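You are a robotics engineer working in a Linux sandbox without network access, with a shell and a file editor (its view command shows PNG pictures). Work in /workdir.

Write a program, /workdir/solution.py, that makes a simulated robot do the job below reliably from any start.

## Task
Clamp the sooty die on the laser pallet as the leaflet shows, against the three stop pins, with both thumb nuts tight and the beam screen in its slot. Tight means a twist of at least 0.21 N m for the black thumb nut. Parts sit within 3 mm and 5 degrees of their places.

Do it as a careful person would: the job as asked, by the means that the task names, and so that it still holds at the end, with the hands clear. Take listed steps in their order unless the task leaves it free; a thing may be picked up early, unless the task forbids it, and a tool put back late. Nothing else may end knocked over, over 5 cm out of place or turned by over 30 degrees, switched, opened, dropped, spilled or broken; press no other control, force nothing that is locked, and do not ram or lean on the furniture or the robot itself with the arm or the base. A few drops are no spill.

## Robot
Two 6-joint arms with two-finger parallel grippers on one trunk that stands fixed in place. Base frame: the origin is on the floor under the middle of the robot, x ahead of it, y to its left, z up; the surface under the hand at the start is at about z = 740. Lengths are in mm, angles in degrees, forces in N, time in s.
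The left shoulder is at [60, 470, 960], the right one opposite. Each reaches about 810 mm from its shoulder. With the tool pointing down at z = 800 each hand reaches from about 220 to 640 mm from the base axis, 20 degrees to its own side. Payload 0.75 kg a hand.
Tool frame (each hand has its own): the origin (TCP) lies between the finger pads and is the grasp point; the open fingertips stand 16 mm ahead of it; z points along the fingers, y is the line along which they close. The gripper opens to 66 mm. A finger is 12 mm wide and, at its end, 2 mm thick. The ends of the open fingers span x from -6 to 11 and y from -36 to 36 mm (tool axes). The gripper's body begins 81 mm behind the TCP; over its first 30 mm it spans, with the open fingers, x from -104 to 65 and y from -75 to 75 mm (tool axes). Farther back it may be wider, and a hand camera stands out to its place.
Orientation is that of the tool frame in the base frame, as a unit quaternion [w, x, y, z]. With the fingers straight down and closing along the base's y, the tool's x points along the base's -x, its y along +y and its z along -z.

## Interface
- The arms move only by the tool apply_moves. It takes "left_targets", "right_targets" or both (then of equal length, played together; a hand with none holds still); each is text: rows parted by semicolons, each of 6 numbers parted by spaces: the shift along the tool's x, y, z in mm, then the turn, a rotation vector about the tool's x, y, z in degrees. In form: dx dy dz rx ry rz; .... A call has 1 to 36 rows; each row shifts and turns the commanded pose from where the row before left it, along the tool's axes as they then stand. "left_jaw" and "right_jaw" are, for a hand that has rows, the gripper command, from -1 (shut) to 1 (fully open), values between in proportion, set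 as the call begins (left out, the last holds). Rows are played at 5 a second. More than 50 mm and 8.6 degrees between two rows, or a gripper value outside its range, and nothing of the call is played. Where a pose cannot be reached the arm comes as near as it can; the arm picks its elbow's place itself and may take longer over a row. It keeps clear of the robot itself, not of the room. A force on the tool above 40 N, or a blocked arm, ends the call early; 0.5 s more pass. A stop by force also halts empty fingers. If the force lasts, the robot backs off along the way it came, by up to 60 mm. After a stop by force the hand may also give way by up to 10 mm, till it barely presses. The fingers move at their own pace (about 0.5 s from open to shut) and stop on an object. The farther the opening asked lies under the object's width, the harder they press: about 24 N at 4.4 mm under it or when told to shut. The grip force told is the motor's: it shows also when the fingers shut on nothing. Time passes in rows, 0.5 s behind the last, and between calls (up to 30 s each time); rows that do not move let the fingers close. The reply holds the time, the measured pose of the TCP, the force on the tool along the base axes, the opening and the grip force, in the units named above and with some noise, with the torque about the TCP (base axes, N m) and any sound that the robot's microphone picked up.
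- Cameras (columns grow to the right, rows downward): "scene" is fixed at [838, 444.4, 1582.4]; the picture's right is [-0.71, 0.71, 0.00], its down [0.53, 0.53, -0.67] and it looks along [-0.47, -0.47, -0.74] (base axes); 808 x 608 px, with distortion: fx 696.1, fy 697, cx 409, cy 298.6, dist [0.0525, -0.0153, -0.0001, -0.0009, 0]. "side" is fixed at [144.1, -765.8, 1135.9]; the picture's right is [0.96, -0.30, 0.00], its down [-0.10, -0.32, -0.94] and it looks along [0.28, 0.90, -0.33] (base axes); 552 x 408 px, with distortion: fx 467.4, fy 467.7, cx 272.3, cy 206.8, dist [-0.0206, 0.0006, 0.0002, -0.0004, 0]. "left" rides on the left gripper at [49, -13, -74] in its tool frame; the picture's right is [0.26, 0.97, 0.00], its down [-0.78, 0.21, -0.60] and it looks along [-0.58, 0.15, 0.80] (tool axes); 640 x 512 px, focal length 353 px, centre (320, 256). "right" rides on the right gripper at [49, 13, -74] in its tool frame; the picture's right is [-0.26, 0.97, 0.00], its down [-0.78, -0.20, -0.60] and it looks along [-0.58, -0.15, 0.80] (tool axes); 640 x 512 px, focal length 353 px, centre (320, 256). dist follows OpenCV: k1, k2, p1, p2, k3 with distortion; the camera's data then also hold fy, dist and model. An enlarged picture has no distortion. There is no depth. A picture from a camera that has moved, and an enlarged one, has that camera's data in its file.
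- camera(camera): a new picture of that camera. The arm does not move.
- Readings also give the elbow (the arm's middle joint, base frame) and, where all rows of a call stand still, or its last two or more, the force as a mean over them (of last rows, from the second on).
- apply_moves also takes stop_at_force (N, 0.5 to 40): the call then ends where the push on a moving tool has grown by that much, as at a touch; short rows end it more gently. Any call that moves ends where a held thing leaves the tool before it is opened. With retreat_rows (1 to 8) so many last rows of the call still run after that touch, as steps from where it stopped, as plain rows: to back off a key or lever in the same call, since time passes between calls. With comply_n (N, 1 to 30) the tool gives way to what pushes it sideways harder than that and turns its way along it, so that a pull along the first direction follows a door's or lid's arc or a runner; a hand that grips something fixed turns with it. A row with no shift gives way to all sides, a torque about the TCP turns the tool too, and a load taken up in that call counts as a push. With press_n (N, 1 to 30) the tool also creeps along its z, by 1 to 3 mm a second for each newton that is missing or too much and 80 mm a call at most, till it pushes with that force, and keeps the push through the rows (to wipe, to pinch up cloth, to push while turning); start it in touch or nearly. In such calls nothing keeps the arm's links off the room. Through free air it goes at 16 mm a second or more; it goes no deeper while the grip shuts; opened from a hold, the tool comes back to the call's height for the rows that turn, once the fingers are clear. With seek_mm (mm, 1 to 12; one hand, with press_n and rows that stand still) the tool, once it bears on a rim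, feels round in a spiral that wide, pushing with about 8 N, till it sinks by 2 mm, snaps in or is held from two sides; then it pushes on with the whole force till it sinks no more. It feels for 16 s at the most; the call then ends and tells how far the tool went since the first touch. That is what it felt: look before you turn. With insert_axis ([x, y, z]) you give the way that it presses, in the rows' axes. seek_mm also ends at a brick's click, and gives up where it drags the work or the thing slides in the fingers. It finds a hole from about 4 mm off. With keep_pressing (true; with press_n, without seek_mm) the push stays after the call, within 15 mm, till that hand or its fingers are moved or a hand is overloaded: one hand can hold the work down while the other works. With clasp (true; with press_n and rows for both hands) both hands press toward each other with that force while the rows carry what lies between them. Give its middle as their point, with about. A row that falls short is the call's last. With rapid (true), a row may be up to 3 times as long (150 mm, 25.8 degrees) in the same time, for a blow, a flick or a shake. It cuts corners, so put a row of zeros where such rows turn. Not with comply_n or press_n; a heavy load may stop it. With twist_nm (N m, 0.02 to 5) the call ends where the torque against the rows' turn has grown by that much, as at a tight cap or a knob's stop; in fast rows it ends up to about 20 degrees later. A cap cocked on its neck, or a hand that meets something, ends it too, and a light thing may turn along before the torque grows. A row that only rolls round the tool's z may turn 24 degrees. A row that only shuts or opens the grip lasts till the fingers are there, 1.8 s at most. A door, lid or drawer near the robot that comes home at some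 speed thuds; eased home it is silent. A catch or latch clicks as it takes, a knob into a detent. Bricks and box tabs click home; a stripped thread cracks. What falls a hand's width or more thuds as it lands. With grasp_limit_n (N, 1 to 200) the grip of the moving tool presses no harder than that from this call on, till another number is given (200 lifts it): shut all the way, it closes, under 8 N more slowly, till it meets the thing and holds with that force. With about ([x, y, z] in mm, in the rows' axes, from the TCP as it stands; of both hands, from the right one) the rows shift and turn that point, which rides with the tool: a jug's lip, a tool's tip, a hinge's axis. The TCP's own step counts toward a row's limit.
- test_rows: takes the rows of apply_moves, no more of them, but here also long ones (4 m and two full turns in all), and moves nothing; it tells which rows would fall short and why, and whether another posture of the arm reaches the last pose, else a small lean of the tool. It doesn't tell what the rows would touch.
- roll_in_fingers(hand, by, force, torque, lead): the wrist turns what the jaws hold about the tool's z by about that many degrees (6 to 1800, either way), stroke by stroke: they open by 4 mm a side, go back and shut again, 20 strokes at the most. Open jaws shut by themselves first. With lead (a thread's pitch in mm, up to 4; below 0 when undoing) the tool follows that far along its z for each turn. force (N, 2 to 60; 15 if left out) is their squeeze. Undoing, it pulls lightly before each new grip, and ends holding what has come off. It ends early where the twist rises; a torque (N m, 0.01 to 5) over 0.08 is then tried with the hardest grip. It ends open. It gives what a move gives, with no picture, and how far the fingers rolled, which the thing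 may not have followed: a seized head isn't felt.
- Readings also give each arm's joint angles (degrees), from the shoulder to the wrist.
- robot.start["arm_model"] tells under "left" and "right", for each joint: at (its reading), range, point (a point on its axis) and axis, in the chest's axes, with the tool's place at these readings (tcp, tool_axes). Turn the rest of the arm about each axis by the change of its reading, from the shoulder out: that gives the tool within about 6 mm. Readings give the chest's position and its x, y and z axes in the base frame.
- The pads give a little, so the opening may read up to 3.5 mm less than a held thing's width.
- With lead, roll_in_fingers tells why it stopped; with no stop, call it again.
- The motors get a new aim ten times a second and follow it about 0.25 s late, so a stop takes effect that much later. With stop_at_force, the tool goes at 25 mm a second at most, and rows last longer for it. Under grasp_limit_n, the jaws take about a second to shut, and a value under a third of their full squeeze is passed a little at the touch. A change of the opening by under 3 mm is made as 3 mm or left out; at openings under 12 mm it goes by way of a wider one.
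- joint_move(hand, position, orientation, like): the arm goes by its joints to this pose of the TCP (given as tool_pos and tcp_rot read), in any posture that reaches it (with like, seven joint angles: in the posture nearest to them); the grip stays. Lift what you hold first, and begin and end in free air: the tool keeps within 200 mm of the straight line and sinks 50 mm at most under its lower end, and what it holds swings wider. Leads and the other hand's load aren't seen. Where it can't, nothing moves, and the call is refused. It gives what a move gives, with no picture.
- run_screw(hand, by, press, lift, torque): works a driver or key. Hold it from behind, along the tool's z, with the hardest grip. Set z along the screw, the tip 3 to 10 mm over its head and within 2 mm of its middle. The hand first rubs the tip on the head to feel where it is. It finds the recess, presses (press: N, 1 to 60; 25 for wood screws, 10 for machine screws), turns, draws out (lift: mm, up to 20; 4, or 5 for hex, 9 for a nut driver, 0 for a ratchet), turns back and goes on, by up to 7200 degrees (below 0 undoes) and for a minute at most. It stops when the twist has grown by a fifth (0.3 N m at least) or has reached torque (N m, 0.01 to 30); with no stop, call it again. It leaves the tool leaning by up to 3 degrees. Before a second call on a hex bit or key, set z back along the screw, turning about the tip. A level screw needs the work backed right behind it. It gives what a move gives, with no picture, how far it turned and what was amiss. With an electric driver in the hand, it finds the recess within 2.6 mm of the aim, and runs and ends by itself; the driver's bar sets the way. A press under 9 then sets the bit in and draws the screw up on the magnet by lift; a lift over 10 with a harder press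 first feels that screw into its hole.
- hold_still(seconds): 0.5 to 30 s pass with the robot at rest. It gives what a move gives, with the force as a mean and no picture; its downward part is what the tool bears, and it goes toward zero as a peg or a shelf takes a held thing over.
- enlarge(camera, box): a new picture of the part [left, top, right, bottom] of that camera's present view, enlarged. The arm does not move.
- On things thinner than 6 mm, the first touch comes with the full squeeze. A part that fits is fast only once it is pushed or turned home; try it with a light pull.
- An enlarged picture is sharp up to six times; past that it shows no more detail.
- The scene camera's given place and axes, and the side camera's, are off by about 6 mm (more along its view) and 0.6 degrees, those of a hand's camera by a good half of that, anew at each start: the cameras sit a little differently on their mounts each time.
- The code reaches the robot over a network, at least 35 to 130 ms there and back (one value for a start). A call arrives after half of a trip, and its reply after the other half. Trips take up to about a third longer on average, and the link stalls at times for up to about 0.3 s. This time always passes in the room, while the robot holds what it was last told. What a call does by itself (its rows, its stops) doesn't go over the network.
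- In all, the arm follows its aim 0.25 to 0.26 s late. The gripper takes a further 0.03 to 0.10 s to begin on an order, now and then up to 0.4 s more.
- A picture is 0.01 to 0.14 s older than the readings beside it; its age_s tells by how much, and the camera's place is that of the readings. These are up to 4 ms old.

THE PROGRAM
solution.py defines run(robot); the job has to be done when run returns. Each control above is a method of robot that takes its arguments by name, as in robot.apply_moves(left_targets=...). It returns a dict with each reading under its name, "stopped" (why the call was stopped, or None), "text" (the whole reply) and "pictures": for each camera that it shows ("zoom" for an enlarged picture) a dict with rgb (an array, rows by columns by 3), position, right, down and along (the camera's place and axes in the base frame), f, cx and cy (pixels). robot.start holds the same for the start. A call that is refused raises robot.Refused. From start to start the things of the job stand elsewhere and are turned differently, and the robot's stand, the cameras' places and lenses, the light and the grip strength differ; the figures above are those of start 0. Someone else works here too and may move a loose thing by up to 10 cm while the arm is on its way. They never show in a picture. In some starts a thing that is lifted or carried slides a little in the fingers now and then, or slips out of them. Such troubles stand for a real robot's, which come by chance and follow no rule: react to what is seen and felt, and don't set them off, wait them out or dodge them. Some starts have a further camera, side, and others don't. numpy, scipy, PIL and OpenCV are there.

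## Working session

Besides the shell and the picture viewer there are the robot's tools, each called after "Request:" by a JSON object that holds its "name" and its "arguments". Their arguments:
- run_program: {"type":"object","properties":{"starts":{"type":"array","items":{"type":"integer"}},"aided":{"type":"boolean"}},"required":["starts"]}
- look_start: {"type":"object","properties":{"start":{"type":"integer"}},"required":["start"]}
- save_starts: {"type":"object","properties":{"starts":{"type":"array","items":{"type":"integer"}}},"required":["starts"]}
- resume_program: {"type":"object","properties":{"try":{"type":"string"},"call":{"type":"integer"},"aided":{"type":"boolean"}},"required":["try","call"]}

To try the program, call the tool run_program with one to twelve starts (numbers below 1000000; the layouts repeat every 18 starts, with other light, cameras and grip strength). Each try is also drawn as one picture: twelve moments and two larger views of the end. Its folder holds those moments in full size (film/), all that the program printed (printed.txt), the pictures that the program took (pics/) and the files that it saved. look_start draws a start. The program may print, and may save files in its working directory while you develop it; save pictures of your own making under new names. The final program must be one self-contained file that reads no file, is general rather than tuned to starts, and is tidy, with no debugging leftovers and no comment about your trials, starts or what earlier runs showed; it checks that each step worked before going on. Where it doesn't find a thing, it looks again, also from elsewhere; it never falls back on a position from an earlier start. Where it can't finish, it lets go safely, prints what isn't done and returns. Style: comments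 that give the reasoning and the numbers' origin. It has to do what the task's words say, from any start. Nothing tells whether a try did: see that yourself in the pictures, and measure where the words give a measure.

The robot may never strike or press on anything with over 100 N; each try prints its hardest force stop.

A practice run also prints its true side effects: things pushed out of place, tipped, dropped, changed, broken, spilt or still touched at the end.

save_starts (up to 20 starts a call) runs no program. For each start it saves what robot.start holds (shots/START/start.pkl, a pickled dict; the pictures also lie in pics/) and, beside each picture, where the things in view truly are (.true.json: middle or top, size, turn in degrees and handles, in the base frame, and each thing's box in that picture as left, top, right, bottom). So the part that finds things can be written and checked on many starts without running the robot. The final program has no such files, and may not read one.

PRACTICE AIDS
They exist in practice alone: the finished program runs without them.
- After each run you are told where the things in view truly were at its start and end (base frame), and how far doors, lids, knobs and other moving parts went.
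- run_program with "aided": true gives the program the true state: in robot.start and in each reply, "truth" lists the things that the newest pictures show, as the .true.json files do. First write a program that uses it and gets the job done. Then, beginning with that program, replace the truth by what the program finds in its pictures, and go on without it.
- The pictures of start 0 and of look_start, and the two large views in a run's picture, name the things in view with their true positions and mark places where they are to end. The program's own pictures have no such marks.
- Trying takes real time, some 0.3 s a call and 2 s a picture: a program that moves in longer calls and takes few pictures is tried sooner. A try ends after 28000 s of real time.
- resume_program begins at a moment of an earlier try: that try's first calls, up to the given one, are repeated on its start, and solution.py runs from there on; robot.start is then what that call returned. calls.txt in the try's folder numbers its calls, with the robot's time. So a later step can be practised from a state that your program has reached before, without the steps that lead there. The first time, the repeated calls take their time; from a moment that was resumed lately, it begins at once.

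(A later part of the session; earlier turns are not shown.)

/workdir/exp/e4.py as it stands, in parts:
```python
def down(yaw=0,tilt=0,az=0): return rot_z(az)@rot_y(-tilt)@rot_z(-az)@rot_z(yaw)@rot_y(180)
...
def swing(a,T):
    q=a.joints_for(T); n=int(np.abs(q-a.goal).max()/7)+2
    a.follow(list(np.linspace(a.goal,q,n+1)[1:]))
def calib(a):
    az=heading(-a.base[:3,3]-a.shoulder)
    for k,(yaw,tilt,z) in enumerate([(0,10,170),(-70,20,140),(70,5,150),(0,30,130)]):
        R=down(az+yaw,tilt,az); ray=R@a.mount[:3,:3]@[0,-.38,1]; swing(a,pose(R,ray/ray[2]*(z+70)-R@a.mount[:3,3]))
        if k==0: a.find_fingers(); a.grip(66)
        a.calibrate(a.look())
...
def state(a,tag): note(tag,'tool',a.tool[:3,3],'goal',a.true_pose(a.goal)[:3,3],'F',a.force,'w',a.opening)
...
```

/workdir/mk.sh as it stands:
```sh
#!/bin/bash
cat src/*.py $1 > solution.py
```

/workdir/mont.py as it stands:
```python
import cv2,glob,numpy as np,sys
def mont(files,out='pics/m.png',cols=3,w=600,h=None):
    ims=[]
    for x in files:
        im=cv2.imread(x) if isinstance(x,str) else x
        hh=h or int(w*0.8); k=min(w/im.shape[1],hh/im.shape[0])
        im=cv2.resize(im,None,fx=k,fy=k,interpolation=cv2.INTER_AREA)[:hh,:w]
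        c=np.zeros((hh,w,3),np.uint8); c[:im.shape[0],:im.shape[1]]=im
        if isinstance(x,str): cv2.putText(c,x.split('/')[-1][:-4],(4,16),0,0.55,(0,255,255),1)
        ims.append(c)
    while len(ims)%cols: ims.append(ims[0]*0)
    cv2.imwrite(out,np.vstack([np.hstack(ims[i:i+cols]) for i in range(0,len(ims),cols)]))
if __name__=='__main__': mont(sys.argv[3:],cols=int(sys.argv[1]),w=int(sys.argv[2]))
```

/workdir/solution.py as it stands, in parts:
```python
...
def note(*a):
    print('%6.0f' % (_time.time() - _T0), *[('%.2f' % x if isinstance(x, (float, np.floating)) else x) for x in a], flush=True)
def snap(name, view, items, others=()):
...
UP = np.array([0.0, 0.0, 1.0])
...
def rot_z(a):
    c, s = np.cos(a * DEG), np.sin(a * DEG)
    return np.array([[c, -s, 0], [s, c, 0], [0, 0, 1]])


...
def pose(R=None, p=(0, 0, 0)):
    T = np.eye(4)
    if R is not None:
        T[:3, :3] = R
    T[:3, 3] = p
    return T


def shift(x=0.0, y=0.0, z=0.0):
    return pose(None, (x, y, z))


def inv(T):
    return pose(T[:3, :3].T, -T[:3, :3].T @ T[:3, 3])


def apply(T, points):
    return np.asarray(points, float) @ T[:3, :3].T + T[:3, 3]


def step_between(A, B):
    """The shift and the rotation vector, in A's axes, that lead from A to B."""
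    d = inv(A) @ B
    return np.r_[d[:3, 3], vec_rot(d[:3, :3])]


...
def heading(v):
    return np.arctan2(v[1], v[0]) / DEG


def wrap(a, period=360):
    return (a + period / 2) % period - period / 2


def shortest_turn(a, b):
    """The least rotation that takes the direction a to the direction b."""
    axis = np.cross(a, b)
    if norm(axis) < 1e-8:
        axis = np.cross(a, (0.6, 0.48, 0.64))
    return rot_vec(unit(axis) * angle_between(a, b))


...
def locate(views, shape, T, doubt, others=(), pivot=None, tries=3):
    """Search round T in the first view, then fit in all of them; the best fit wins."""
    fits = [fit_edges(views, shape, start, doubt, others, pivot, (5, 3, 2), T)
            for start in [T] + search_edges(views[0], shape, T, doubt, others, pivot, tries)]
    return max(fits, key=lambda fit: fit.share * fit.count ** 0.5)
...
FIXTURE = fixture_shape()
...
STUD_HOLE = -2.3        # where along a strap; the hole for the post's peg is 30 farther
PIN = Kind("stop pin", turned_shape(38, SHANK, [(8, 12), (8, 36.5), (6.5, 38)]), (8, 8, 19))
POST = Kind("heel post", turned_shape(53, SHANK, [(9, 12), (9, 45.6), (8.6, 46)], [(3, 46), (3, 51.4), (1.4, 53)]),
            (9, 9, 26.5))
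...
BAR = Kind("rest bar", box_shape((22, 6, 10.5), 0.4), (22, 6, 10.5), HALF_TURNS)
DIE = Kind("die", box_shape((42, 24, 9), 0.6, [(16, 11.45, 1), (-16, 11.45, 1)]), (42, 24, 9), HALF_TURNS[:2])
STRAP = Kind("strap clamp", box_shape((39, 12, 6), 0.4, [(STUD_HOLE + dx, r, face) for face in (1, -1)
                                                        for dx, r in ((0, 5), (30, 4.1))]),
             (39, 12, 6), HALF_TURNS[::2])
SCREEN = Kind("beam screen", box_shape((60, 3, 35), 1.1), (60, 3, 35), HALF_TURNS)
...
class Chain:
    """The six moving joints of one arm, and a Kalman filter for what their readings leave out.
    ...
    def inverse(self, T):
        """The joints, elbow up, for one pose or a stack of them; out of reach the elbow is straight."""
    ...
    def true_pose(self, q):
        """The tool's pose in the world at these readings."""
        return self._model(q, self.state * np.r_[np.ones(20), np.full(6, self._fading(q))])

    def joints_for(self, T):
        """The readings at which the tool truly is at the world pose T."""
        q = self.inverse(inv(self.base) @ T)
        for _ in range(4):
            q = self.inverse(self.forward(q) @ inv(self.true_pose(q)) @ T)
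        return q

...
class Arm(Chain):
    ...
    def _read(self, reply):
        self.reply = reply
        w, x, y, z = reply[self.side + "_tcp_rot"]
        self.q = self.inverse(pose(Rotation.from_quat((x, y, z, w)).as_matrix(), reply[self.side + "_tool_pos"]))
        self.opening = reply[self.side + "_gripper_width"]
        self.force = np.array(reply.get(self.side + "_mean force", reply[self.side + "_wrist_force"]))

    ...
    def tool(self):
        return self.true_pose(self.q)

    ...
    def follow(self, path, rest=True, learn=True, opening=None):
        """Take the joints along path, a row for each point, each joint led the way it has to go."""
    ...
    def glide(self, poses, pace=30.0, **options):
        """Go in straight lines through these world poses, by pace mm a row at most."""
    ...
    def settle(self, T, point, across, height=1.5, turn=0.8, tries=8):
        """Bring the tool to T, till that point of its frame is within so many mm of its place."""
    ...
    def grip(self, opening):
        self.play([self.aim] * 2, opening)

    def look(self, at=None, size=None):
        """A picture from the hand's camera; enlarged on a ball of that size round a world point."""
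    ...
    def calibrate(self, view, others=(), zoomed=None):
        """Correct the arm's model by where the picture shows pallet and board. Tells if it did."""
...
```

View /workdir/pics/m.png

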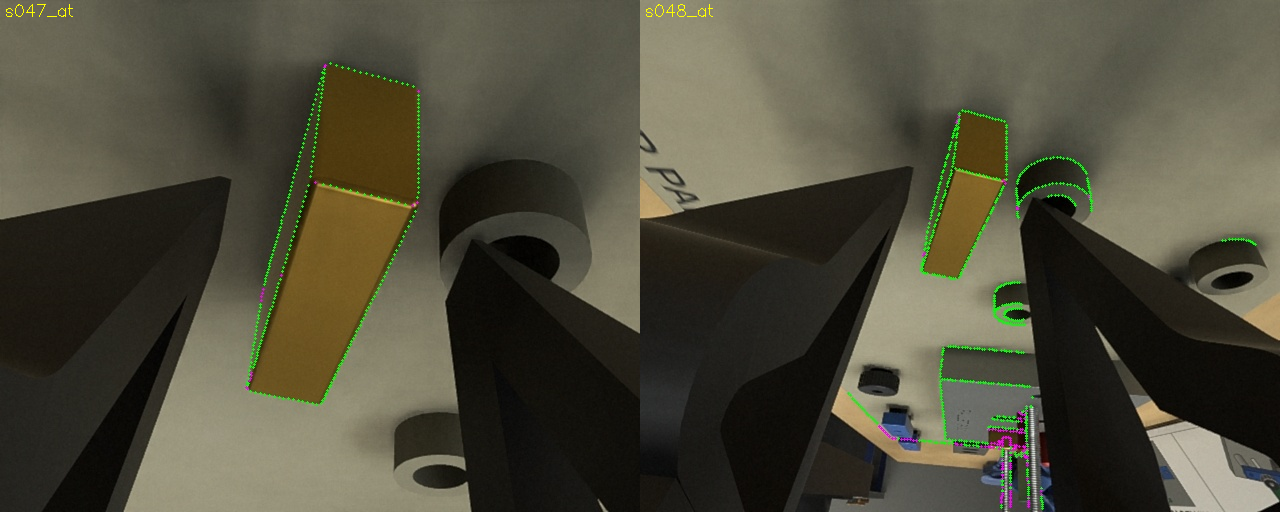

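```bash
cd /workdir; sed -n '1,/^def state/p' exp/e4.py > exp/common.py; cat >> exp/common.py <<'E'
PLACED=[(PIN.shape,shift(32.3,24,7)),(PIN.shape,shift(32.3,-24,7)),(PIN.shape,shift(0,50.3,7)),(BAR.shape,shift(0,24,5.5)),(BAR.shape,shift(0,-24,5.5))]
FX=[(FIXTURE,np.eye(4))]
def measure(a,kind,T,doubt,tag):
    v=a.look(); a.calibrate(v,[(kind.shape,T)]+PLACED); z=a.look(T[:3,3],2.8*kind.half.max())
    f=locate([z,v],kind.shape,T,doubt,FX+PLACED); note('measure',tag,kind.name,f.share,f.count,step_between(T,f.pose),np.sqrt(np.diag(f.spread))); snap(tag,z,[(kind.shape,f.pose)],FX+PLACED); return f.pose
def in_hand(a,kind,H,tag):
    z=a.look((a.tool@H)[:3,3],2.8*kind.half.max()); T=a.tool
    f=locate([z],kind.shape,T@H,(2,2,2,3,3,3),FX+PLACED); H2=inv(T)@f.pose; note('in hand',tag,kind.name,f.share,f.count,step_between(H,H2),'pos',H2[:3,3],np.sqrt(np.diag(f.spread)),'w',a.opening); snap(tag,z,[(kind.shape,f.pose)],FX+PLACED); return H2
def pick(a,kind,T,G,w):
    a.grip(w); swing(a,shift(z=120)@G(T)); a.glide([shift(z=60)@G(T)])
    T=measure(a,kind,T,(2,2,1,1,1,2),'before')
    a.glide([shift(z=30)@G(T)]); a.settle(shift(z=30)@G(T),(0,0,10),1.5,3,tries=3)
    a.glide([G(T)],pace=6); a.settle(G(T),(0,0,10),1.0,tries=4)
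    state(a,'pre'); a.grip(0); state(a,'shut'); H=inv(a.tool)@T
    a.glide([shift(z=30)@G(T)],pace=8,rest=False); a.glide([shift(z=110)@G(T)]); state(a,'up'); note('bias',a.bias,a.band)
    return in_hand(a,kind,H,'lifted')
def lower(a,H,S,foot,start,end,tries=5):
    """foot in part frame"""
    G=S@inv(H); p=apply(H,foot); off=np.zeros(3)
    for k in range(tries):
        a.settle(shift(*off)@shift(z=start+3)@G,p,0.6,1.5,0.6,5)
        z=start+3
        while True:
            z-=2 if z>start-4 or z<end+5 else 3.5
            a.follow([a.joints_for(shift(*off)@shift(z=z)@G)],rest=False,learn=False); m=apply(a.tool,p)-apply(S,foot); note('down',z,m,a.force)
            if m[2]-z>5.5 or z<end-5: break
        if m[2]<end+1.5: return True
        off=np.r_[np.random.normal(size=2)*0.7,0]
    return False
def hover(a,kind,H,S,h):
    swing(a,shift(z=h+70)@S@inv(H)); a.glide([shift(z=h+10)@S@inv(H)],pace=15)
    v=a.look(); a.calibrate(v,[(kind.shape,a.tool@H)]+PLACED); snap('hover',v,FX,[(kind.shape,a.tool@H)]+PLACED); return in_hand(a,kind,H,'hover')
def release(a,kind,S,w):
    a.follow([a.q],learn=False); state(a,'relaxed'); a.grip(w); state(a,'open')
    a.glide([shift(z=45)@a.tool],pace=8); T=measure(a,kind,S,(1,1,2,2,2,2),'placed')
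    a.glide([shift(z=70)@a.tool]); PLACED.append((kind.shape,T)); return T
def park(a):
    q=a.inverse(pose(down(0),[300,-a.sign*400,1000])); a.follow(list(np.linspace(a.goal,q,14)[1:]))
def begin(robot):
    r=robot.camera(camera='scene'); robot.start['truth']=r['truth']; note([t['name'] for t in r['truth']])
    P=np.array([t for t in r['truth'] if t['name']=='laser pallet'][0]['centre']); P[2]=772
    arms={h:Arm(robot,h) for h in('left','right')}
    for a in arms.values():
        a.base=shift(*-P); T=pose(down(0),[300,-a.sign*400,1000]); q=a.inverse(T); a.follow(list(np.linspace(a.q,q,10)[1:]),learn=False)
        qq=Rotation.from_matrix(T[:3,:3]).as_quat()
        a._read(robot.joint_move(hand=a.side,position=[float(x) for x in T[:3,3]],orientation=[float(x) for x in qq[[3,0,1,2]]])); a.aim=q; a.goal=q
    def things(n): return [pose(rot_z(t['yaw']),np.array(t['centre'])-P) for t in r['truth'] if t['name']==n]
    return arms['left'],arms['right'],things,P
def toward(T,h):
    return T if abs(wrap(heading(T[:3,0])-h))<90 else T@pose(rot_z(180))
E
cat > exp/e5b.py <<'E'
def run(robot):
    L,R,things,P=begin(robot)
    a=R; calib(a)
    T=toward(things('sooty die')[0],90); G=lambda T:T@pose(down(0,22,0),(0,0,-3))@shift(-3,0,-14)
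    H=pick(a,DIE,T,G,66); S=pose(rot_z(90),(0,0,25)); S1=shift(-1.5,-1.5)@S
    H=hover(a,DIE,H,S1,12); lower(a,H,S1,(0,0,-9),11,0,2); a.follow([a.q],learn=False); state(a,'rest')
    for d in (0,1.5,3,5,7):
        a.follow([a.joints_for(shift(d,d,0.3)@S@inv(H))],learn=False); note('slide',d,step_between(S,a.tool@H),a.force)
    H=in_hand(a,DIE,H,'pushed'); release(a,DIE,S,62); park(a)
    a=L; calib(a)
    for T,y,tilt,yaw in zip(things('heel post'),(-100,100),(25,12),(-90,-70)):
        azp=heading(T[:3,3]+P-a.shoulder); G=lambda T:pose(down(azp,tilt,azp),T[:3,3]+[0,0,4])@shift(-3,0,-10)
        H=pick(a,POST,T,G,38); S=pose(down(yaw,tilt,yaw))@H; S=pose(shortest_turn(S[:3,2],UP)@S[:3,:3],(0,y,14.5))
        H=hover(a,POST,H,S,12); S=pose(shortest_turn((a.tool@H)[:3,2],UP)@(a.tool@H)[:3,:3],S[:3,3]); lower(a,H,S,(0,0,-26.5),12,0); release(a,POST,S,30)
    park(a); a=R
    st=sorted(things('strap clamp'),key=lambda T:T[1,3])
    T=toward(st[0],-90); G=lambda T:T@pose(down(180,15,180),(10,0,-3))@shift(-3,0,-14)
    H=pick(a,STRAP,T,G,44); S=pose(rot_z(-90),(0,-72.3,40)); H=hover(a,STRAP,H,S,30); lower(a,H,S,(STUD_HOLE,0,-6),29.5,0); release(a,STRAP,S,36); park(a)
    a=L; T=toward(st[1],-90); G=lambda T:T@pose(down(0,15,0),(10,0,-3))@shift(-3,0,-14)
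    a=R; G=lambda T:T@pose(down(90+90,0,0),(10,0,-3))@shift(-3,0,-14)
    note('reach',a.joints_for(G(T)))
    H=pick(a,STRAP,T,G,44); S=pose(rot_z(90),(-100,0,-14)); swing(a,shift(z=80)@S@inv(H)); a.glide([shift(z=5)@S@inv(H)],pace=10); lower(a,H,S,(0,0,-6),2,0,1); T=release(a,STRAP,S,40); PLACED.pop(); park(a)
    a=L; G=lambda T:T@pose(down(180,10,180),(10,0,-2))@shift(-3,0,-14)
    H=pick(a,STRAP,T,G,44); S=pose(rot_z(90),(0,72.3,40)); H=hover(a,STRAP,H,S,30); lower(a,H,S,(STUD_HOLE,0,-6),29.5,0); release(a,STRAP,S,36); park(a)
    a=R; T=toward(things('beam screen')[0],90); G=lambda T:T@pose(down(0,35,0),(-35,0,18))@shift(-3,0,-10)
    H=pick(a,SCREEN,T,G,26); S=pose(rot_z(90),(52,0,35)); H=hover(a,SCREEN,H,S,45); lower(a,H,S,(0,0,-35),0,-20,1); release(a,SCREEN,a.tool@H,20); park(a)
E
cat exp/common.py exp/e5b.py > exp/e5.py; ./mk.sh exp/e5.py; python - <<'E'
exec(open('/workdir/solution.py').read())
P=np.array([424,30,772.]); R=Chain(1); L=Chain(-1)
for a in (R,L): a.base=shift(*-P)
def c(a,T): print(a.joints_for(T), (a.true_pose(a.joints_for(T))[:3,3]-T[:3,3]).round(0))
for T in (pose(rot_z(73),(-25,-184,-11)),pose(rot_z(90),(0,0,25)),pose(rot_z(90),(0,0,125))): c(R,T@pose(down(0,22,0),(0,0,-3))@shift(-3,0,-14))
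for T in (pose(rot_z(-90),(-114,-228,-6)),pose(rot_z(-90),(0,-72,40))): c(R,T@pose(down(180,15,180),(10,0,-3))@shift(-3,0,-14))
for T in (pose(rot_z(-90),(-114,-95,-6)),pose(rot_z(90),(-100,0,-14))): c(R,T@pose(down(180,0,0),(10,0,-3))@shift(-3,0,-14))
for T in (pose(rot_z(90),(0,72,40)),pose(rot_z(90),(-100,0,-14))): c(L,T@pose(down(180,10,180),(10,0,-3))@shift(-3,0,-14))
for T in (pose(rot_z(90),(48,-228,15)),pose(rot_z(90),(52,0,35)),pose(rot_z(90),(52,0,150))): c(R,T@pose(down(0,35,0),(-35,0,18))@shift(-3,0,-10))
c(L,pose(down(-90,25,-90),(0,-100,20)))
E
```

```text
[ 37.42  30.92 109.    30.91  25.1  -62.02] [-0.  0. -0.]
[ 49.27  52.87  56.67  17.42  54.71 -48.88] [ 0. -0. -0.]
[ 49.27  46.73  48.82  15.27  68.15 -44.4 ] [ 0.  0. -0.]
[ 39.97  20.44 126.04  26.68  26.22 -73.31] [ 0. -0.  0.]
[ 45.12  41.82  73.37  12.92  54.76 -51.42] [-0. -0. -0.]
[ 57.87  38.1   89.39   0.    52.5  -32.13] [0. 0. 0.]
[ 62.49  58.76  49.9   -0.    71.34 152.49] [0. 0. 0.]
[ 41.66  36.27  82.99   9.18  54.4  -53.28] [-0. -0. -0.]
[ 56.3   40.25  87.71   7.98  43.97 -39.06] [ 0. -0.  0.]
[  16.13   31.97  101.     48.31   47.55 -107.7 ] [-0. -0. -0.]
[ 39.85  48.69  63.8   35.55  49.23 -69.48] [0. 0. 0.]
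[ 39.85  41.54  54.5   29.58  63.15 -58.84] [0. 0. 0.]
[ 51.38  61.97  42.59  18.37  56.81 -46.21] [ 0.  0. -0.]
```

Request:
{"name": "resume_program", "arguments": {"try": "008_start0", "call": 258, "aided": true}}

```text
start 0: the program ran to its end; ended at 746 s after 290 calls; force stops 0; side effects: none; picture: runs/009_start0/film.png
truly, at the start (base frame, mm): stop pin middle [491.0, 292.0, 771.0], turned -36.0 degrees; stop pin middle [424.0, 274.0, 771.0], turned -54.0 degrees; stop pin middle [462.0, 203.0, 771.0], turned -90.0 degrees; sooty die middle [399.0, -154.0, 761.0], turned 73.0 degrees; rest bar middle [454.0, 337.0, 762.0], turned -117.0 degrees; heel post middle [427.0, 237.0, 779.0], turned -55.0 degrees; strap clamp middle [310.0, -65.0, 766.0], turned -90.0 degrees; rest bar middle [355.0, 389.0, 750.0], turned 165.0 degrees; heel post middle [390.0, 359.0, 767.0], turned 8.0 degrees; strap clamp middle [310.0, -198.0, 766.0], turned -90.0 degrees; beam screen middle [472.0, -198.0, 787.0], turned -90.0 degrees; black thumb nut middle [274.0, 183.0, 759.0], turned -128.0 degrees; black thumb nut middle [325.0, 90.0, 759.0], turned -14.0 degrees; laser pallet middle [424.0, 30.0, 794.0], turned -90.0 degrees; cream kit board middle [382.0, 30.0, 754.0], turned -90.0 degrees
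truly, at the end (base frame, mm): stop pin middle [458.0, 54.0, 780.0], turned -56.0 degrees; stop pin middle [458.0, 6.0, 780.0], turned -79.0 degrees; stop pin middle [425.0, 81.0, 780.0], turned -146.0 degrees; sooty die middle [427.0, 32.0, 797.0], turned 90.0 degrees; rest bar middle [425.0, 5.0, 777.0], turned -90.0 degrees; heel post middle [425.0, -70.0, 787.0], turned -113.0 degrees; strap clamp middle [426.0, 101.0, 812.0], turned 90.0 degrees; rest bar middle [425.0, 53.0, 777.0], turned -90.0 degrees; heel post middle [425.0, 129.0, 787.0], turned -43.0 degrees; strap clamp middle [425.0, -42.0, 812.0], turned -90.0 degrees; beam screen middle [477.0, 35.0, 801.0], turned -90.0 degrees; black thumb nut middle [274.0, 183.0, 759.0], turned -128.0 degrees; black thumb nut middle [325.0, 90.0, 759.0], turned -14.0 degrees; blue t-shirt middle [593.0, -471.0, 786.0], its own corners (two of the hem, then the upper outer ends) [[636.0, -373.0, 742.0], [618.0, -405.0, 741.0], [554.0, -374.0, 771.0], [568.0, -375.0, 744.0]], the middle of its top edge [572.0, -529.0, 819.0], 12% lying open
9] w 35.70
  1087 calibrate left 0.75 470 [-0.03 -0.05 -0.51  0.07  0.04 -0.06]
  1090 measure placed strap clamp 0.87 511 [-0.77 -0.95 -0.1  -0.98 -0.87 -0.  ] [0.07 0.06 0.17 0.55 0.16 0.06]
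  1090 snap 29 placed
  1107 calibrate right 0.87 334 [-0.04 -0.55 -0.68  0.04 -0.16 -0.25]
  1109 measure before beam screen 0.80 290 [ 0.57 -0.17 -0.08 -0.18 -0.17  0.36] [0.75 0.54 0.56 0.88 0.32 0.08]
  1109 snap 30 before
  1112 settle right [-0.08 -1.   -0.31] 0.07 [ 0.14  0.03 -0.16 -0.13  0.05  0.26]
  1115 settle right [ 1.86 -0.53 -0.02] 0.17 [ 0.09 -0.15  0.34  0.19 -0.02 -0.24]
  1117 settle right [1.07 0.23 3.2 ] 0.34 [ 0.07  0.28  0.17  0.02 -0.3   0.05]
  1119 settle right [ 0.86  0.25 -0.84] 0.28 [-0.11 -0.13  0.17  0.25  0.23 -0.35]
  1119 pre tool [  49.17 -265.51   41.91] goal [  48.33 -265.79   42.72] F [ 2.9  0.5 -1.3] w 25.40
  1121 shut tool [  48.77 -265.51   42.01] goal [  48.33 -265.79   42.72] F [ 0.96  0.23 -0.19] w 5.50
  1127 up tool [  47.01 -266.48  151.61] goal [  48.33 -265.79  152.72] F [ 0.8  0.5 -2.5] w 5.50
  1127 bias [ 0.04 -0.73 -0.21  0.24  0.22  0.03] [0.15 1.09 0.37 0.1  0.15 0.14]
  1129 in hand lifted beam screen 0.98 208 [-5.35  0.31  3.3  -0.1  -1.1  -0.18] pos [-13.14   0.72  38.27] [0.49 0.26 1.02 0.2  0.78 0.22] w 5.50
  1129 snap 31 lifted
  1139 calibrate right 0.90 111 [-0.91 -0.15  0.99 -0.16 -0.03  0.17]
  1139 snap 32 hover
  1141 in hand hover beam screen 0.98 197 [-2.21 -0.19 -1.82  0.75  1.94 -0.69] pos [-10.29   0.52  38.55] [0.5  0.26 1.   0.2  0.76 0.23] w 5.50
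  1141 snap 33 hover
  1141 settle right [ 0.06 -2.38 50.14] 2.12 [-0.32  3.21  4.83  5.49 -7.54 -7.92]
  1145 settle right [ 2.48 -1.6  -1.19] 0.33 [ 0.17 -0.26  0.4   0.41 -0.14 -0.33]
  1149 settle right [-1.01 -1.15 -1.81] 0.48 [-0.02 -0.04 -0.15  0.18 -0.09  0.31]
  1151 settle right [ 0.35 -0.45 -0.82] 0.15 [-0.01 -0.01 -0.09  0.12  0.16 -0.02]
  1153 down 1 [-0.95 -0.76  0.88] [-5.7 -4.5  1.7]
  1155 down -1 [-0.95 -0.76  0.88] [-6.  -3.6  1. ]
  1157 down -3 [-0.73 -0.18  0.62] [-3.9 -4.4  4.2]
  1159 down -5 [-0.72  0.5   0.65] [-1.5 -2.   5.2]
  1163 relaxed tool [ 52.25 -30.3   60.94] goal [ 52.25 -30.4   60.94] F [ 1.78  1.59 -0.2 ] w 5.50
  1166 open tool [ 52.15 -30.4   61.04] goal [ 52.25 -30.4   60.94] F [ 2.46  2.25 -0.91] w 20.60
  1172 calibrate right 1.00 74 [ 0.11 -0.5  -0.5  -0.12  0.01 -0.07]
  1174 measure placed beam screen 0.84 394 [ 0.4  -0.56 -2.86 -0.06 -3.59  0.13] [0.6  0.12 0.49 0.17 0.33 0.07]
  1174 snap 34 placed
```

```bash
cd /workdir; grep -v -e settle -e snap runs/009_start0/printed.txt | cut -c1-190 | sed -n 1,175p
```

```text
   401 ['stop pin', 'stop pin', 'stop pin', 'sooty die', 'rest bar', 'heel post', 'strap clamp', 'rest bar', 'heel post', 'strap clamp', 'beam screen', 'black thumb nut', 'black thumb nut', 
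   421 fingers right 1.00 149 [ 0.66 -0.68 -1.85]
   427 calibrate right 0.78 848 [-0.39  0.18 -0.25  0.12 -0.   -0.18]
   437 calibrate right 0.85 921 [ 0.75 -0.28  0.3   0.07 -0.39 -0.02]
   446 calibrate right 0.80 941 [ 0.7   0.89  1.08  0.15 -0.1  -0.02]
   452 calibrate right 0.80 795 [ 1.43 -0.05  0.13 -0.01 -0.13 -0.05]
   462 calibrate right 0.77 733 [ 1.02 -0.06 -0.59  0.15  0.08  0.02]
   464 measure before die 0.97 714 [-0.94  0.4   0.65 -0.28  0.05  0.33] [0.09 0.04 0.13 0.27 0.13 0.07]
   473 pre tool [ -26.81 -187.56    0.18] goal [ -26.41 -187.11    0.76] F [-1.7 -1.2 -1.5] w 65.90
   476 shut tool [ -26.91 -187.86    0.28] goal [ -26.41 -187.11    0.76] F [-1.39 -0.81 -0.45] w 47.90
   484 up tool [ -28.32 -190.26  103.29] goal [ -26.41 -187.11  110.76] F [ 0.6  0.5 -7.6] w 47.90
   484 bias [ 0.06 -0.81 -0.39  0.24 -0.12 -0.21] [0.07 1.14 0.4  0.07 0.15 0.21]
   487 in hand lifted die 0.76 419 [-0.97  0.14 -0.51  0.42 -0.22  0.01] pos [ 1.98 -0.12 11.21] [0.04 0.04 0.05 0.18 0.08 0.07] w 47.90
   501 calibrate right 0.86 366 [ 0.85  0.69 -0.52  0.15 -0.02  0.03]
   505 in hand hover die 0.71 393 [ 0.01  0.02 -0.05 -0.11 -0.1   0.04] pos [ 1.99 -0.1  11.26] [0.04 0.04 0.06 0.2  0.08 0.07] w 47.90
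   523 down 12 [-0.51 -0.68 10.83] [-3.5 -3.9 -5.4]
   525 down 10 [-0.28 -0.57  9.73] [-4.8 -4.3 -3.1]
   526 down 8 [-0.42 -0.82  6.83] [-4.9 -5.7 -3.7]
   528 down 6 [ 0.11 -0.3   6.13] [-2.3 -2.7 -2.8]
   529 down 2.50 [-0.73 -1.07  0.23] [-3.6 -3.3 -3.3]
   531 down 0.50 [-0.43 -0.88 -0.27] [ -8.1 -10.   -2.9]
   533 down -1.50 [ 1.13  1.52 -0.16] [2.  1.4 0.9]
   535 down -3.50 [ 1.12  1.52 -0.36] [0.2 0.9 3.2]
   538 down -5.50 [ 1.12  1.52 -0.46] [1.2 1.7 4.1]
   543 rest tool [-0.56 -2.43 35.81] goal [-0.66 -2.43 35.71] F [ 5.93  6.86 -0.42] w 47.90
   548 slide 0 [-0.83 -0.45  1.12 -0.21  0.14 -0.1 ] [ 4.4  4.  -4. ]
   552 slide 1.50 [-0.39 -0.29  0.1   0.1   0.47  0.03] [-4.7 -5.2 -4. ]
   556 slide 3 [ 1.35 -1.71  0.19  0.07  0.31  0.19] [ 0.  -0.4 -5.1]
   560 slide 5 [ 2.84 -3.2   0.77  0.23  0.47  0.22] [ 0.3  0.1 -1.2]
   563 slide 7 [ 3.32 -3.55  0.96  0.58  0.62  0.12] [ -9.9 -11.9  -4.7]
   566 in hand pushed die 0.70 385 [-0.04  0.   -0.01  0.06  0.74 -0.06] pos [ 2.02 -0.1  11.25] [0.05 0.04 0.06 0.19 0.08 0.07] w 47.90
   572 relaxed tool [ 3.39  1.15 37.18] goal [ 3.54  2.1  37.54] F [ 0.    0.24 -3.86] w 47.90
   575 open tool [ 3.19  1.35 37.48] goal [ 3.54  2.1  37.54] F [ 2.37  2.76 -1.8 ] w 61.90
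   580 calibrate right 0.83 766 [ 0.11  0.42 -0.44  0.06  0.04  0.02]
   583 measure placed die 0.96 704 [ 2.32 -2.44  0.4   0.1   0.02 -0.05] [0.09 0.04 0.12 0.27 0.12 0.08]
   602 fingers left 1.00 149 [ 2.06 -0.09 -5.12]
   608 calibrate left 0.74 816 [ 0.98  1.36 -0.13 -0.82  0.75 -0.91]
   617 calibrate left 0.66 690 [-0.17  0.71 -0.19  0.77 -0.14  0.04]
   626 calibrate left 0.76 830 [-0.78 -0.26 -0.6   0.18  0.2  -0.06]
   632 calibrate left 0.72 813 [ 0.76  0.46  0.97  0.19 -0.06  0.11]
   639 calibrate left 0.95 658 [ 0.05 -0.7   0.61 -0.23 -0.01  0.07]
   642 measure before heel post 0.87 669 [-0.08 -0.   -0.49  0.06 -0.04 -0.  ] [0.07 0.05 0.14 0.07 0.08 2.  ]
   650 pre tool [  1.8  207.15  21.52] goal [  1.68 207.87  20.84] F [-1.3 -0.6 -1.1] w 38.00
   652 shut tool [  2.04 207.31  21.54] goal [  1.68 207.87  20.84] F [-1.41  0.88 -0.35] w 17.00
   659 up tool [  0.94 207.37 130.34] goal [  1.68 207.87 130.84] F [-0.4 -1.1 -1.3] w 16.80
   659 bias [-0.01 -0.49 -0.33  0.09  0.04  0.1 ] [0.1  1.   0.42 0.07 0.15 0.12]
   662 in hand lifted heel post 0.88 321 [-0.04 -0.26  0.56 -0.78 -0.35  0.  ] pos [ 5.44  0.03 13.43] [0.1  0.07 0.09 0.09 0.12 3.  ] w 16.80
   675 calibrate left 0.82 326 [ 0.72 -0.07 -0.23 -0.17 -0.03 -0.09]
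   678 in hand hover heel post 0.88 226 [ 0.    0.09 -0.12  0.    0.34  0.  ] pos [ 5.46  0.11 13.56] [0.14 0.07 0.1  0.11 0.16 3.  ] w 16.80
   695 down 13 [ 0.07 -0.52 14.13] [-0.7  1.3  0.8]
   697 down 11 [-0.38  0.81  8.25] [-0.9  3.9  1.4]
   698 down 9 [-0.15  0.35  8.05] [ 3.9 -4.3 -2.3]
   700 down 7 [-0.4   0.33  4.36] [-8.4 10.8  1.2]
   702 down 3.50 [-0.51 -0.09  3.75] [0.7 0.6 1.4]
   704 down 1.50 [-0.31  0.7   0.47] [-8.5  9.4  0.6]
   707 down -0.50 [0.2  0.13 0.56] [-2.5  3.4  4.4]
   709 down -2.50 [ 0.45 -0.7   0.34] [-5.   7.   7.1]
   712 down -4.50 [ 0.59 -0.7   0.34] [-5.   8.3 10.3]
   716 down -6.50 [ 0.68 -1.55  0.13] [ 0.8  0.8 12.2]
   720 relaxed tool [   0.23 -100.19   29.51] goal [   0.33 -100.29   29.21] F [-5.    6.12  0.79] w 16.80
   723 open tool [   0.44 -100.47   29.9 ] goal [   0.33 -100.29   29.21] F [-4.04  4.61  0.26] w 29.80
   728 calibrate left 0.76 325 [ 0.03 -0.37 -0.45  0.09  0.06 -0.16]
   731 measure placed heel post 0.90 370 [-0.31  0.49  0.4   0.14 -0.12  0.  ] [0.31 0.16 0.28 0.16 0.3  2.  ]
   744 calibrate left 0.92 320 [-0.37 -0.65 -0.01 -0.31  0.12 -0.1 ]
   747 measure before heel post 0.87 588 [-0.28  0.17 -0.53 -0.07 -0.04  0.  ] [0.08 0.03 0.17 0.08 0.1  2.  ]
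   757 pre tool [-33.15 328.15   9.28] goal [-33.49 328.86   8.88] F [ 0.  -1.  -2.1] w 37.80
   759 shut tool [-33.05 328.15   9.28] goal [-33.49 328.86   8.88] F [-0.5  -0.69  0.06] w 16.80
   765 up tool [-35.   329.17 120.12] goal [-33.49 328.86 118.88] F [-0.8 -0.4 -1.1] w 16.80
   765 bias [-0.11 -0.31 -0.39  0.23  0.1  -0.11] [0.13 0.94 0.42 0.16 0.18 0.15]
   767 in hand lifted heel post 0.82 332 [-0.37 -0.39  0.89 -0.16 -0.06  0.  ] pos [ 4.54  0.05 13.26] [0.09 0.03 0.1  0.08 0.1  3.  ] w 16.80
   777 calibrate left 0.88 332 [ 0.4   0.19 -0.3   0.3  -0.14  0.2 ]
   780 in hand hover heel post 0.88 352 [ 0.05  0.02 -0.06  0.07  0.1   0.  ] pos [ 4.52  0.09 13.33] [0.09 0.04 0.1  0.09 0.1  3.  ] w 16.80
   788 down 13 [-0.52  0.74 12.39] [-3.3  3.   0.9]
   789 down 11 [ 0.5   0.12 11.57] [-2.   1.1  2.6]
   791 down 9 [-0.25  0.09  7.79] [ 0.9 -0.4  1.6]
   792 down 7 [-0.37 -0.06  7.68] [ 1.   0.4 -0.3]
   794 down 3.50 [-0.73  0.55  2.68] [-0.6  1.1  2.4]
   796 down 1.50 [-0.59  0.73  0.81] [-5.8  5.7  3. ]
   798 down -0.50 [ 0.22 -0.02  0.97] [ 1.2 -0.3  1.3]
   800 down -2.50 [ 0.37 -0.09  0.66] [-3.6  3.1 10.5]
   802 down -4.50 [ 0.47 -0.09  0.66] [-3.2  3.2 12.4]
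   804 down -6.50 [ 0.68 -0.52  0.54] [-2.2  2.9 14.1]
   807 relaxed tool [ 0.87 98.22 29.32] goal [ 1.17 98.12 29.02] F [-3.01  2.55  1.84] w 16.80
   809 open tool [ 1.05 97.42 29.51] goal [ 1.17 98.12 29.02] F [-0.23 -0.24  0.18] w 29.80
   813 calibrate left 0.91 474 [ 0.1  -0.13  0.12 -0.05 -0.03  0.03]
   816 measure placed heel post 0.79 497 [ 0.49  0.17  0.47 -0.24 -0.53  0.  ] [0.15 0.05 0.17 0.12 0.25 2.  ]
   832 calibrate right 0.85 425 [ 0.63 -0.06  0.15  0.02 -0.13 -0.08]
   835 measure before strap clamp 0.93 551 [ 0.05 -0.53 -0.39 -0.51  0.29  0.14] [0.09 0.06 0.18 0.51 0.17 0.07]
   843 pre tool [-113.86 -238.42    5.08] goal [-114.4  -238.83    4.85] F [-2.5 -1.  -1.3] w 43.90
   845 shut tool [-113.66 -238.31    5.18] goal [-114.4  -238.83    4.85] F [-1.41 -0.75 -0.55] w 23.70
   851 up tool [-115.19 -238.81  115.29] goal [-114.4  -238.83  114.85] F [ 1.   0.6 -1.5] w 23.70
   851 bias [ 0.15 -0.66 -0.12  0.16 -0.14  0.2 ] [0.1  1.04 0.36 0.17 0.15 0.2 ]
   853 in hand lifted strap clamp 0.81 265 [ 1.37  0.77  0.78  0.19 -0.7   0.27] pos [-5.75 -0.05 12.76] [0.09 0.06 0.11 0.4  0.12 0.08] w 23.70
   863 calibrate right 0.80 418 [-0.7   0.29 -0.1   0.1   0.03  0.04]
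   865 in hand hover strap clamp 0.80 259 [-0.1   0.07 -0.17 -0.12  0.08 -0.01] pos [-5.79 -0.12 12.96] [0.1  0.06 0.11 0.4  0.13 0.08] w 23.70
   879 down 30.50 [-0.57 -0.1  29.65] [ 0.3  0.2 -0.4]
   881 down 28.50 [-0.53 -0.21 26.19] [-6.1 -5.5 -1.7]
   883 down 26.50 [ 0.59 -0.19 25.8 ] [ 4.7  5.7 -3.6]
   884 down 24.50 [-0.76  0.03 23.93] [ 2.4  2.7 -1. ]
   885 down 21.00 [ 0.16  0.19 20.13] [1.7 0.6 1.4]
   886 down 17.50 [-0.29 -0.83 15.58] [ 0.1 -0.2  0.6]
   888 down 14.00 [-0.18 -0.56 12.28] [-0.2 -0.9 -0.2]
   889 down 10.50 [ 0.37 -0.12 12.01] [0.9 0.2 0.5]
   891 down 7.00 [ 0.56 -0.18  5.71] [1.2 0.5 1.9]
   892 down 3.50 [ 0.46 -0.31  2.61] [1.2 1.8 1.3]
   894 down 1.50 [-0.17 -0.64  1.6 ] [-3.8 -4.1 -0.4]
   896 down -0.50 [ 0.18  0.12 -0.25] [-3.2 -3.5  2.7]
   898 down -2.50 [ 0.48  0.2  -0.36] [-4.3 -4.7  3.1]
   900 down -4.50 [ 0.71  0.32 -0.45] [-4.  -5.4  9.1]
   902 down -6.50 [ 0.71  0.32 -0.45] [-4.2 -5.8 10.1]
   905 relaxed tool [  0.62 -81.08  50.85] goal [  0.52 -81.08  50.45] F [ 0.75 -0.07  3.07] w 23.70
   907 open tool [  0.72 -80.98  50.85] goal [  0.52 -81.08  50.45] F [1.85 2.01 0.46] w 35.70
   911 calibrate right 0.81 676 [0.06 0.15 0.04 0.02 0.02 0.01]
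   914 measure placed strap clamp 0.86 499 [-1.17  0.69  0.07  0.39 -0.39 -0.35] [0.09 0.06 0.16 0.48 0.15 0.07]
   920 reach [ 57.82  38.44  88.8    0.16  52.85 -32.09]
   928 calibrate right 0.93 671 [-0.52  0.07  0.2   0.01  0.04  0.03]
   931 measure before strap clamp 0.92 563 [-0.22 -0.51 -0.4  -0.86  0.48  0.1 ] [0.05 0.06 0.17 0.59 0.2  0.07]
   936 pre tool [-113.66 -102.39    4.01] goal [-114.34 -101.87    4.54] F [-2.1 -3.  -1.1] w 43.70
   938 shut tool [-113.66 -102.09    4.21] goal [-114.34 -101.87    4.54] F [-1.88 -2.98  0.02] w 23.50
   941 up tool [-114.29 -103.05  112.25] goal [-114.34 -101.87  114.54] F [ 1.9  2.6 -3.1] w 23.50
   941 bias [ 0.09 -0.76 -0.25  0.19  0.13  0.11] [0.09 1.16 0.31 0.14 0.15 0.13]
   943 in hand lifted strap clamp 0.85 263 [ 1.11  0.81  0.62  0.78 -0.3   0.3 ] pos [-6.08 -0.11 10.07] [0.07 0.06 0.13 0.6  0.16 0.08] w 23.50
   963 down 3 [-0.21  0.42  3.63] [ 0.3  1.1 -0.9]
   965 down 1 [-0.53  0.07  1.04] [-5.8 -9.7  0.6]
   968 down -1 [-0.43  0.27  1.04] [-4.1 -8.8  1.9]
   969 down -3 [0.13 1.16 0.81] [ 2.4  2.9 12.9]
   972 down -5 [0.13 1.26 0.91] [ -4.9 -11.4   5.5]
   975 relaxed tool [-99.8    7.32  -2.93] goal [-99.9    7.32  -3.03] F [ 0.65  0.98 -2.12] w 23.50
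   976 open tool [-99.6    7.42  -2.72] goal [-99.9    7.32  -3.03] F [ 1.12  1.43 -0.65] w 39.50
   980 calibrate right 0.97 226 [ 0.47 -0.45 -0.63 -0.21  0.24  0.02]
   983 measure placed strap clamp 0.91 518 [ 1.08  0.72 -1.35 -0.49  1.2   0.09] [0.08 0.08 0.22 0.76 0.27 0.07]
   999 calibrate left 0.95 363 [ 0.81 -0.63 -0.85  0.    0.15 -0.09]
  1001 measure before strap clamp 0.94 539 [ 0.01 -0.48 -0.35  0.36  0.06 -0.21] [0.1  0.07 0.21 0.59 0.22 0.07]
  1017 pre tool [-100.33    9.54   -0.73] goal [-100.24   10.83   -3.59] F [-6.1  7.5  7.7] w 44.50
  1021 shut tool [-101.3     8.46   -0.72] goal [-100.24   10.83   -3.59] F [-4.81  5.21  6.4 ] w 23.70
  1027 up tool [-101.92   12.36  100.58] goal [-100.24   10.83  106.41] F [ 0.8 -2.4 -0.8] w 23.70
  1027 bias [-0.14 -0.08 -0.5   0.03  0.16 -0.19] [0.09 1.35 0.46 0.07 0.24 0.12]
  1029 in hand lifted strap clamp 0.84 256 [-0.24  0.91  2.28 -0.3  -1.21  0.41] pos [-4.87  0.16 13.95] [0.08 0.06 0.11 0.46 0.13 0.07] w 23.70
  1037 calibrate left 0.71 347 [-0.17 -1.03  0.47 -0.46  0.02 -0.04]
  1040 in hand hover strap clamp 0.82 251 [0.06 0.04 0.14 0.44 0.07 0.01] pos [-4.85  0.12 13.8 ] [0.08 0.06 0.12 0.45 0.13 0.08] w 23.70
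  1046 down 30.50 [ 0.46  0.32 28.55] [ 0.9 -0.3  1.2]
  1048 down 28.50 [-0.04  0.42 28.06] [ 6.5 -6.6 -3.7]
  1049 down 26.50 [-0.03  0.25 27.37] [-0.6 -0.7 -0.5]
  1051 down 24.50 [-0.73  0.42 22.16] [ 1.   0.  -0.2]
  1053 down 21.00 [-0.07 -0.06 21.28] [ 3.1 -3.5 -0.3]
  1055 down 17.50 [-1.15  0.4  15.47] [-0.2  0.2  0.3]
  1056 down 14.00 [-0.34 -0.13 14.59] [ 2.5 -2.2 -1.3]
  1058 down 10.50 [-0.82  0.42  8.42] [-0.4 -1.1  0.3]
  1060 down 7.00 [-0.15  0.38  7.41] [ 3.7 -2.9 -1. ]
  1062 down 3.50 [-0.21  0.19  1.31] [ 2.1 -1.6  1.1]
  1065 down 1.50 [-0.19 -0.05  1.01] [ 2.8 -1.9 -1.4]
  1067 down -0.50 [ 0.4  -0.39  0.42] [-3.9  2.6  6. ]
  1070 down -2.50 [ 0.64 -0.62  0.33] [ 0.1  1.2 12.9]
  1073 down -4.50 [ 0.61 -0.79  0.24] [-0.7  2.1 12.8]
  1076 down -6.50 [ 0.78 -1.    0.14] [-4.5  5.  15.8]
  1080 relaxed tool [ 0.27 78.87 52.77] goal [ 0.58 78.86 52.67] F [-0.65  0.72  2.47] w 23.70
  1082 open tool [ 0.27 78.77 52.77] goal [ 0.58 78.86 52.67] F [ 1.55 -1.55 -0.89] w 35.70
  1087 calibrate left 0.75 470 [-0.03 -0.05 -0.51  0.07  0.04 -0.06]
  1090 measure placed strap clamp 0.87 511 [-0.77 -0.95 -0.1  -0.98 -0.87 -0.  ] [0.07 0.06 0.17 0.55 0.16 0.06]
  1107 calibrate right 0.87 334 [-0.04 -0.55 -0.68  0.04 -0.16 -0.25]
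  1109 measure before beam screen 0.80 290 [ 0.57 -0.17 -0.08 -0.18 -0.17  0.36] [0.75 0.54 0.56 0.88 0.32 0.08]
  1119 pre tool [  49.17 -265.51   41.91] goal [  48.33 -265.79   42.72] F [ 2.9  0.5 -1.3] w 25.40
  1121 shut tool [  48.77 -265.51   42.01] goal [  48.33 -265.79   42.72] F [ 0.96  0.23 -0.19] w 5.50
  1127 up tool [  47.01 -266.48  151.61] goal [  48.33 -265.79  152.72] F [ 0.8  0.5 -2.5] w 5.50
  1127 bias [ 0.04 -0.73 -0.21  0.24  0.22  0.03] [0.15 1.09 0.37 0.1  0.15 0.14]
  1129 in hand lifted beam screen 0.98 208 [-5.35  0.31  3.3  -0.1  -1.1  -0.18] pos [-13.14   0.72  38.27] [0.49 0.26 1.02 0.2  0.78 0.22] w 5.50
  1139 calibrate right 0.90 111 [-0.91 -0.15  0.99 -0.16 -0.03  0.17]
  1141 in hand hover beam screen 0.98 197 [-2.21 -0.19 -1.82  0.75  1.94 -0.69] pos [-10.29   0.52  38.55] [0.5  0.26 1.   0.2  0.76 0.23] w 5.50
  1153 down 1 [-0.95 -0.76  0.88] [-5.7 -4.5  1.7]
  1155 down -1 [-0.95 -0.76  0.88] [-6.  -3.6  1. ]
  1157 down -3 [-0.73 -0.18  0.62] [-3.9 -4.4  4.2]
  1159 down -5 [-0.72  0.5   0.65] [-1.5 -2.   5.2]
  1163 relaxed tool [ 52.25 -30.3   60.94] goal [ 52.25 -30.4   60.94] F [ 1.78  1.59 -0.2 ] w 5.50
  1166 open tool [ 52.15 -30.4   61.04] goal [ 52.25 -30.4   60.94] F [ 2.46  2.25 -0.91] w 20.60
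  1172 calibrate right 1.00 74 [ 0.11 -0.5  -0.5  -0.12  0.01 -0.07]
```

View /workdir/runs/009_start0/film.png

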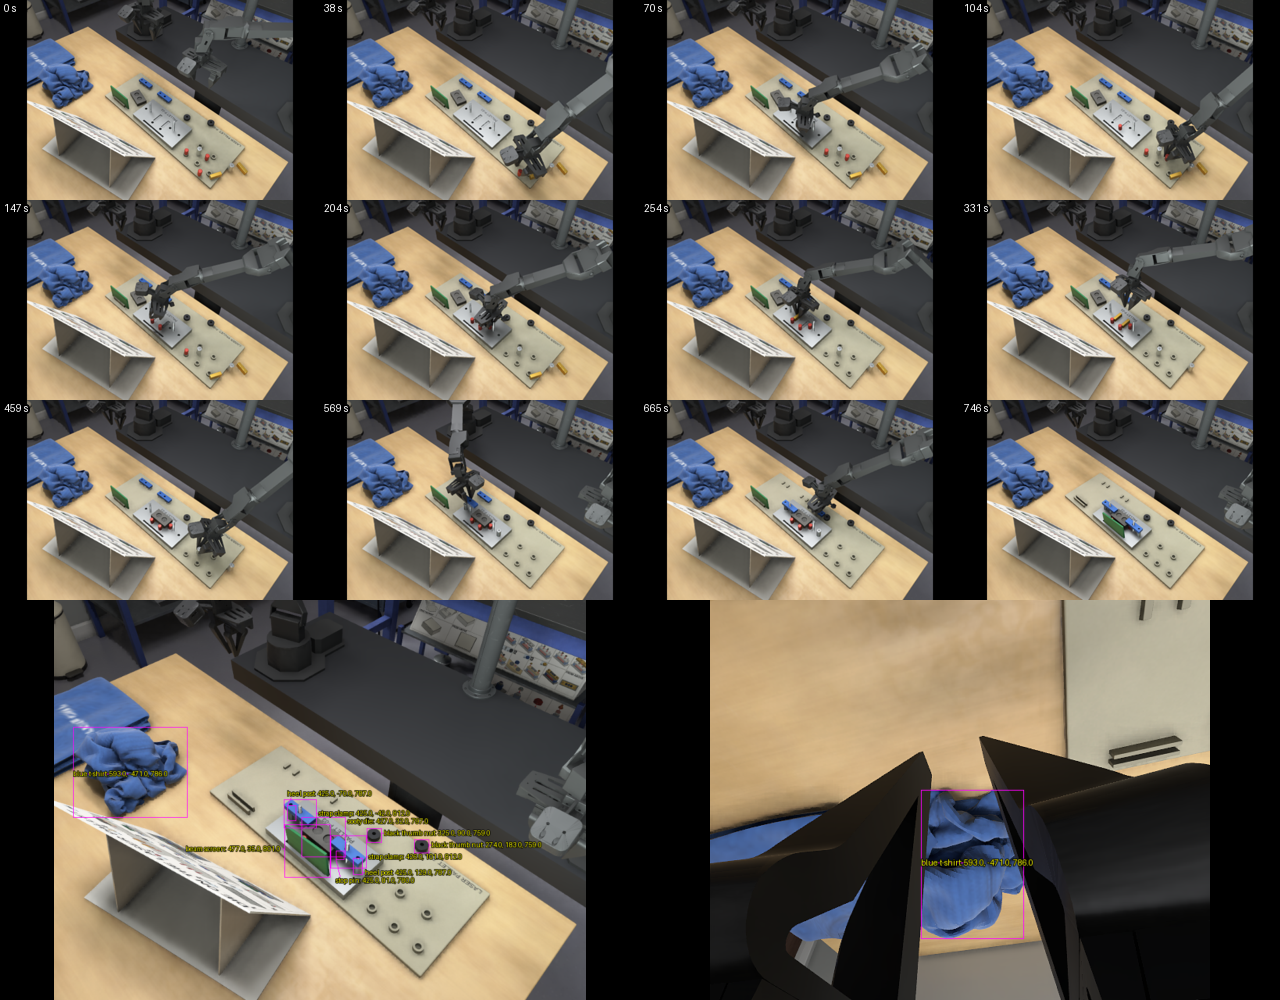

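```bash
cd /workdir; python mont.py 3 560 runs/009_start0/s03[0-4]*.jpg runs/009_start0/s005*.jpg; grep -c . runs/009_start0/calls.txt; ls runs/009_start0/pics | tail -12
```

```text
548
576_zoom.json
576_zoom.png
584_zoom.json
584_zoom.png
587_right.json
587_right.png
588_zoom.json
588_zoom.png
600_right.json
600_right.png
601_zoom.json
601_zoom.png
```

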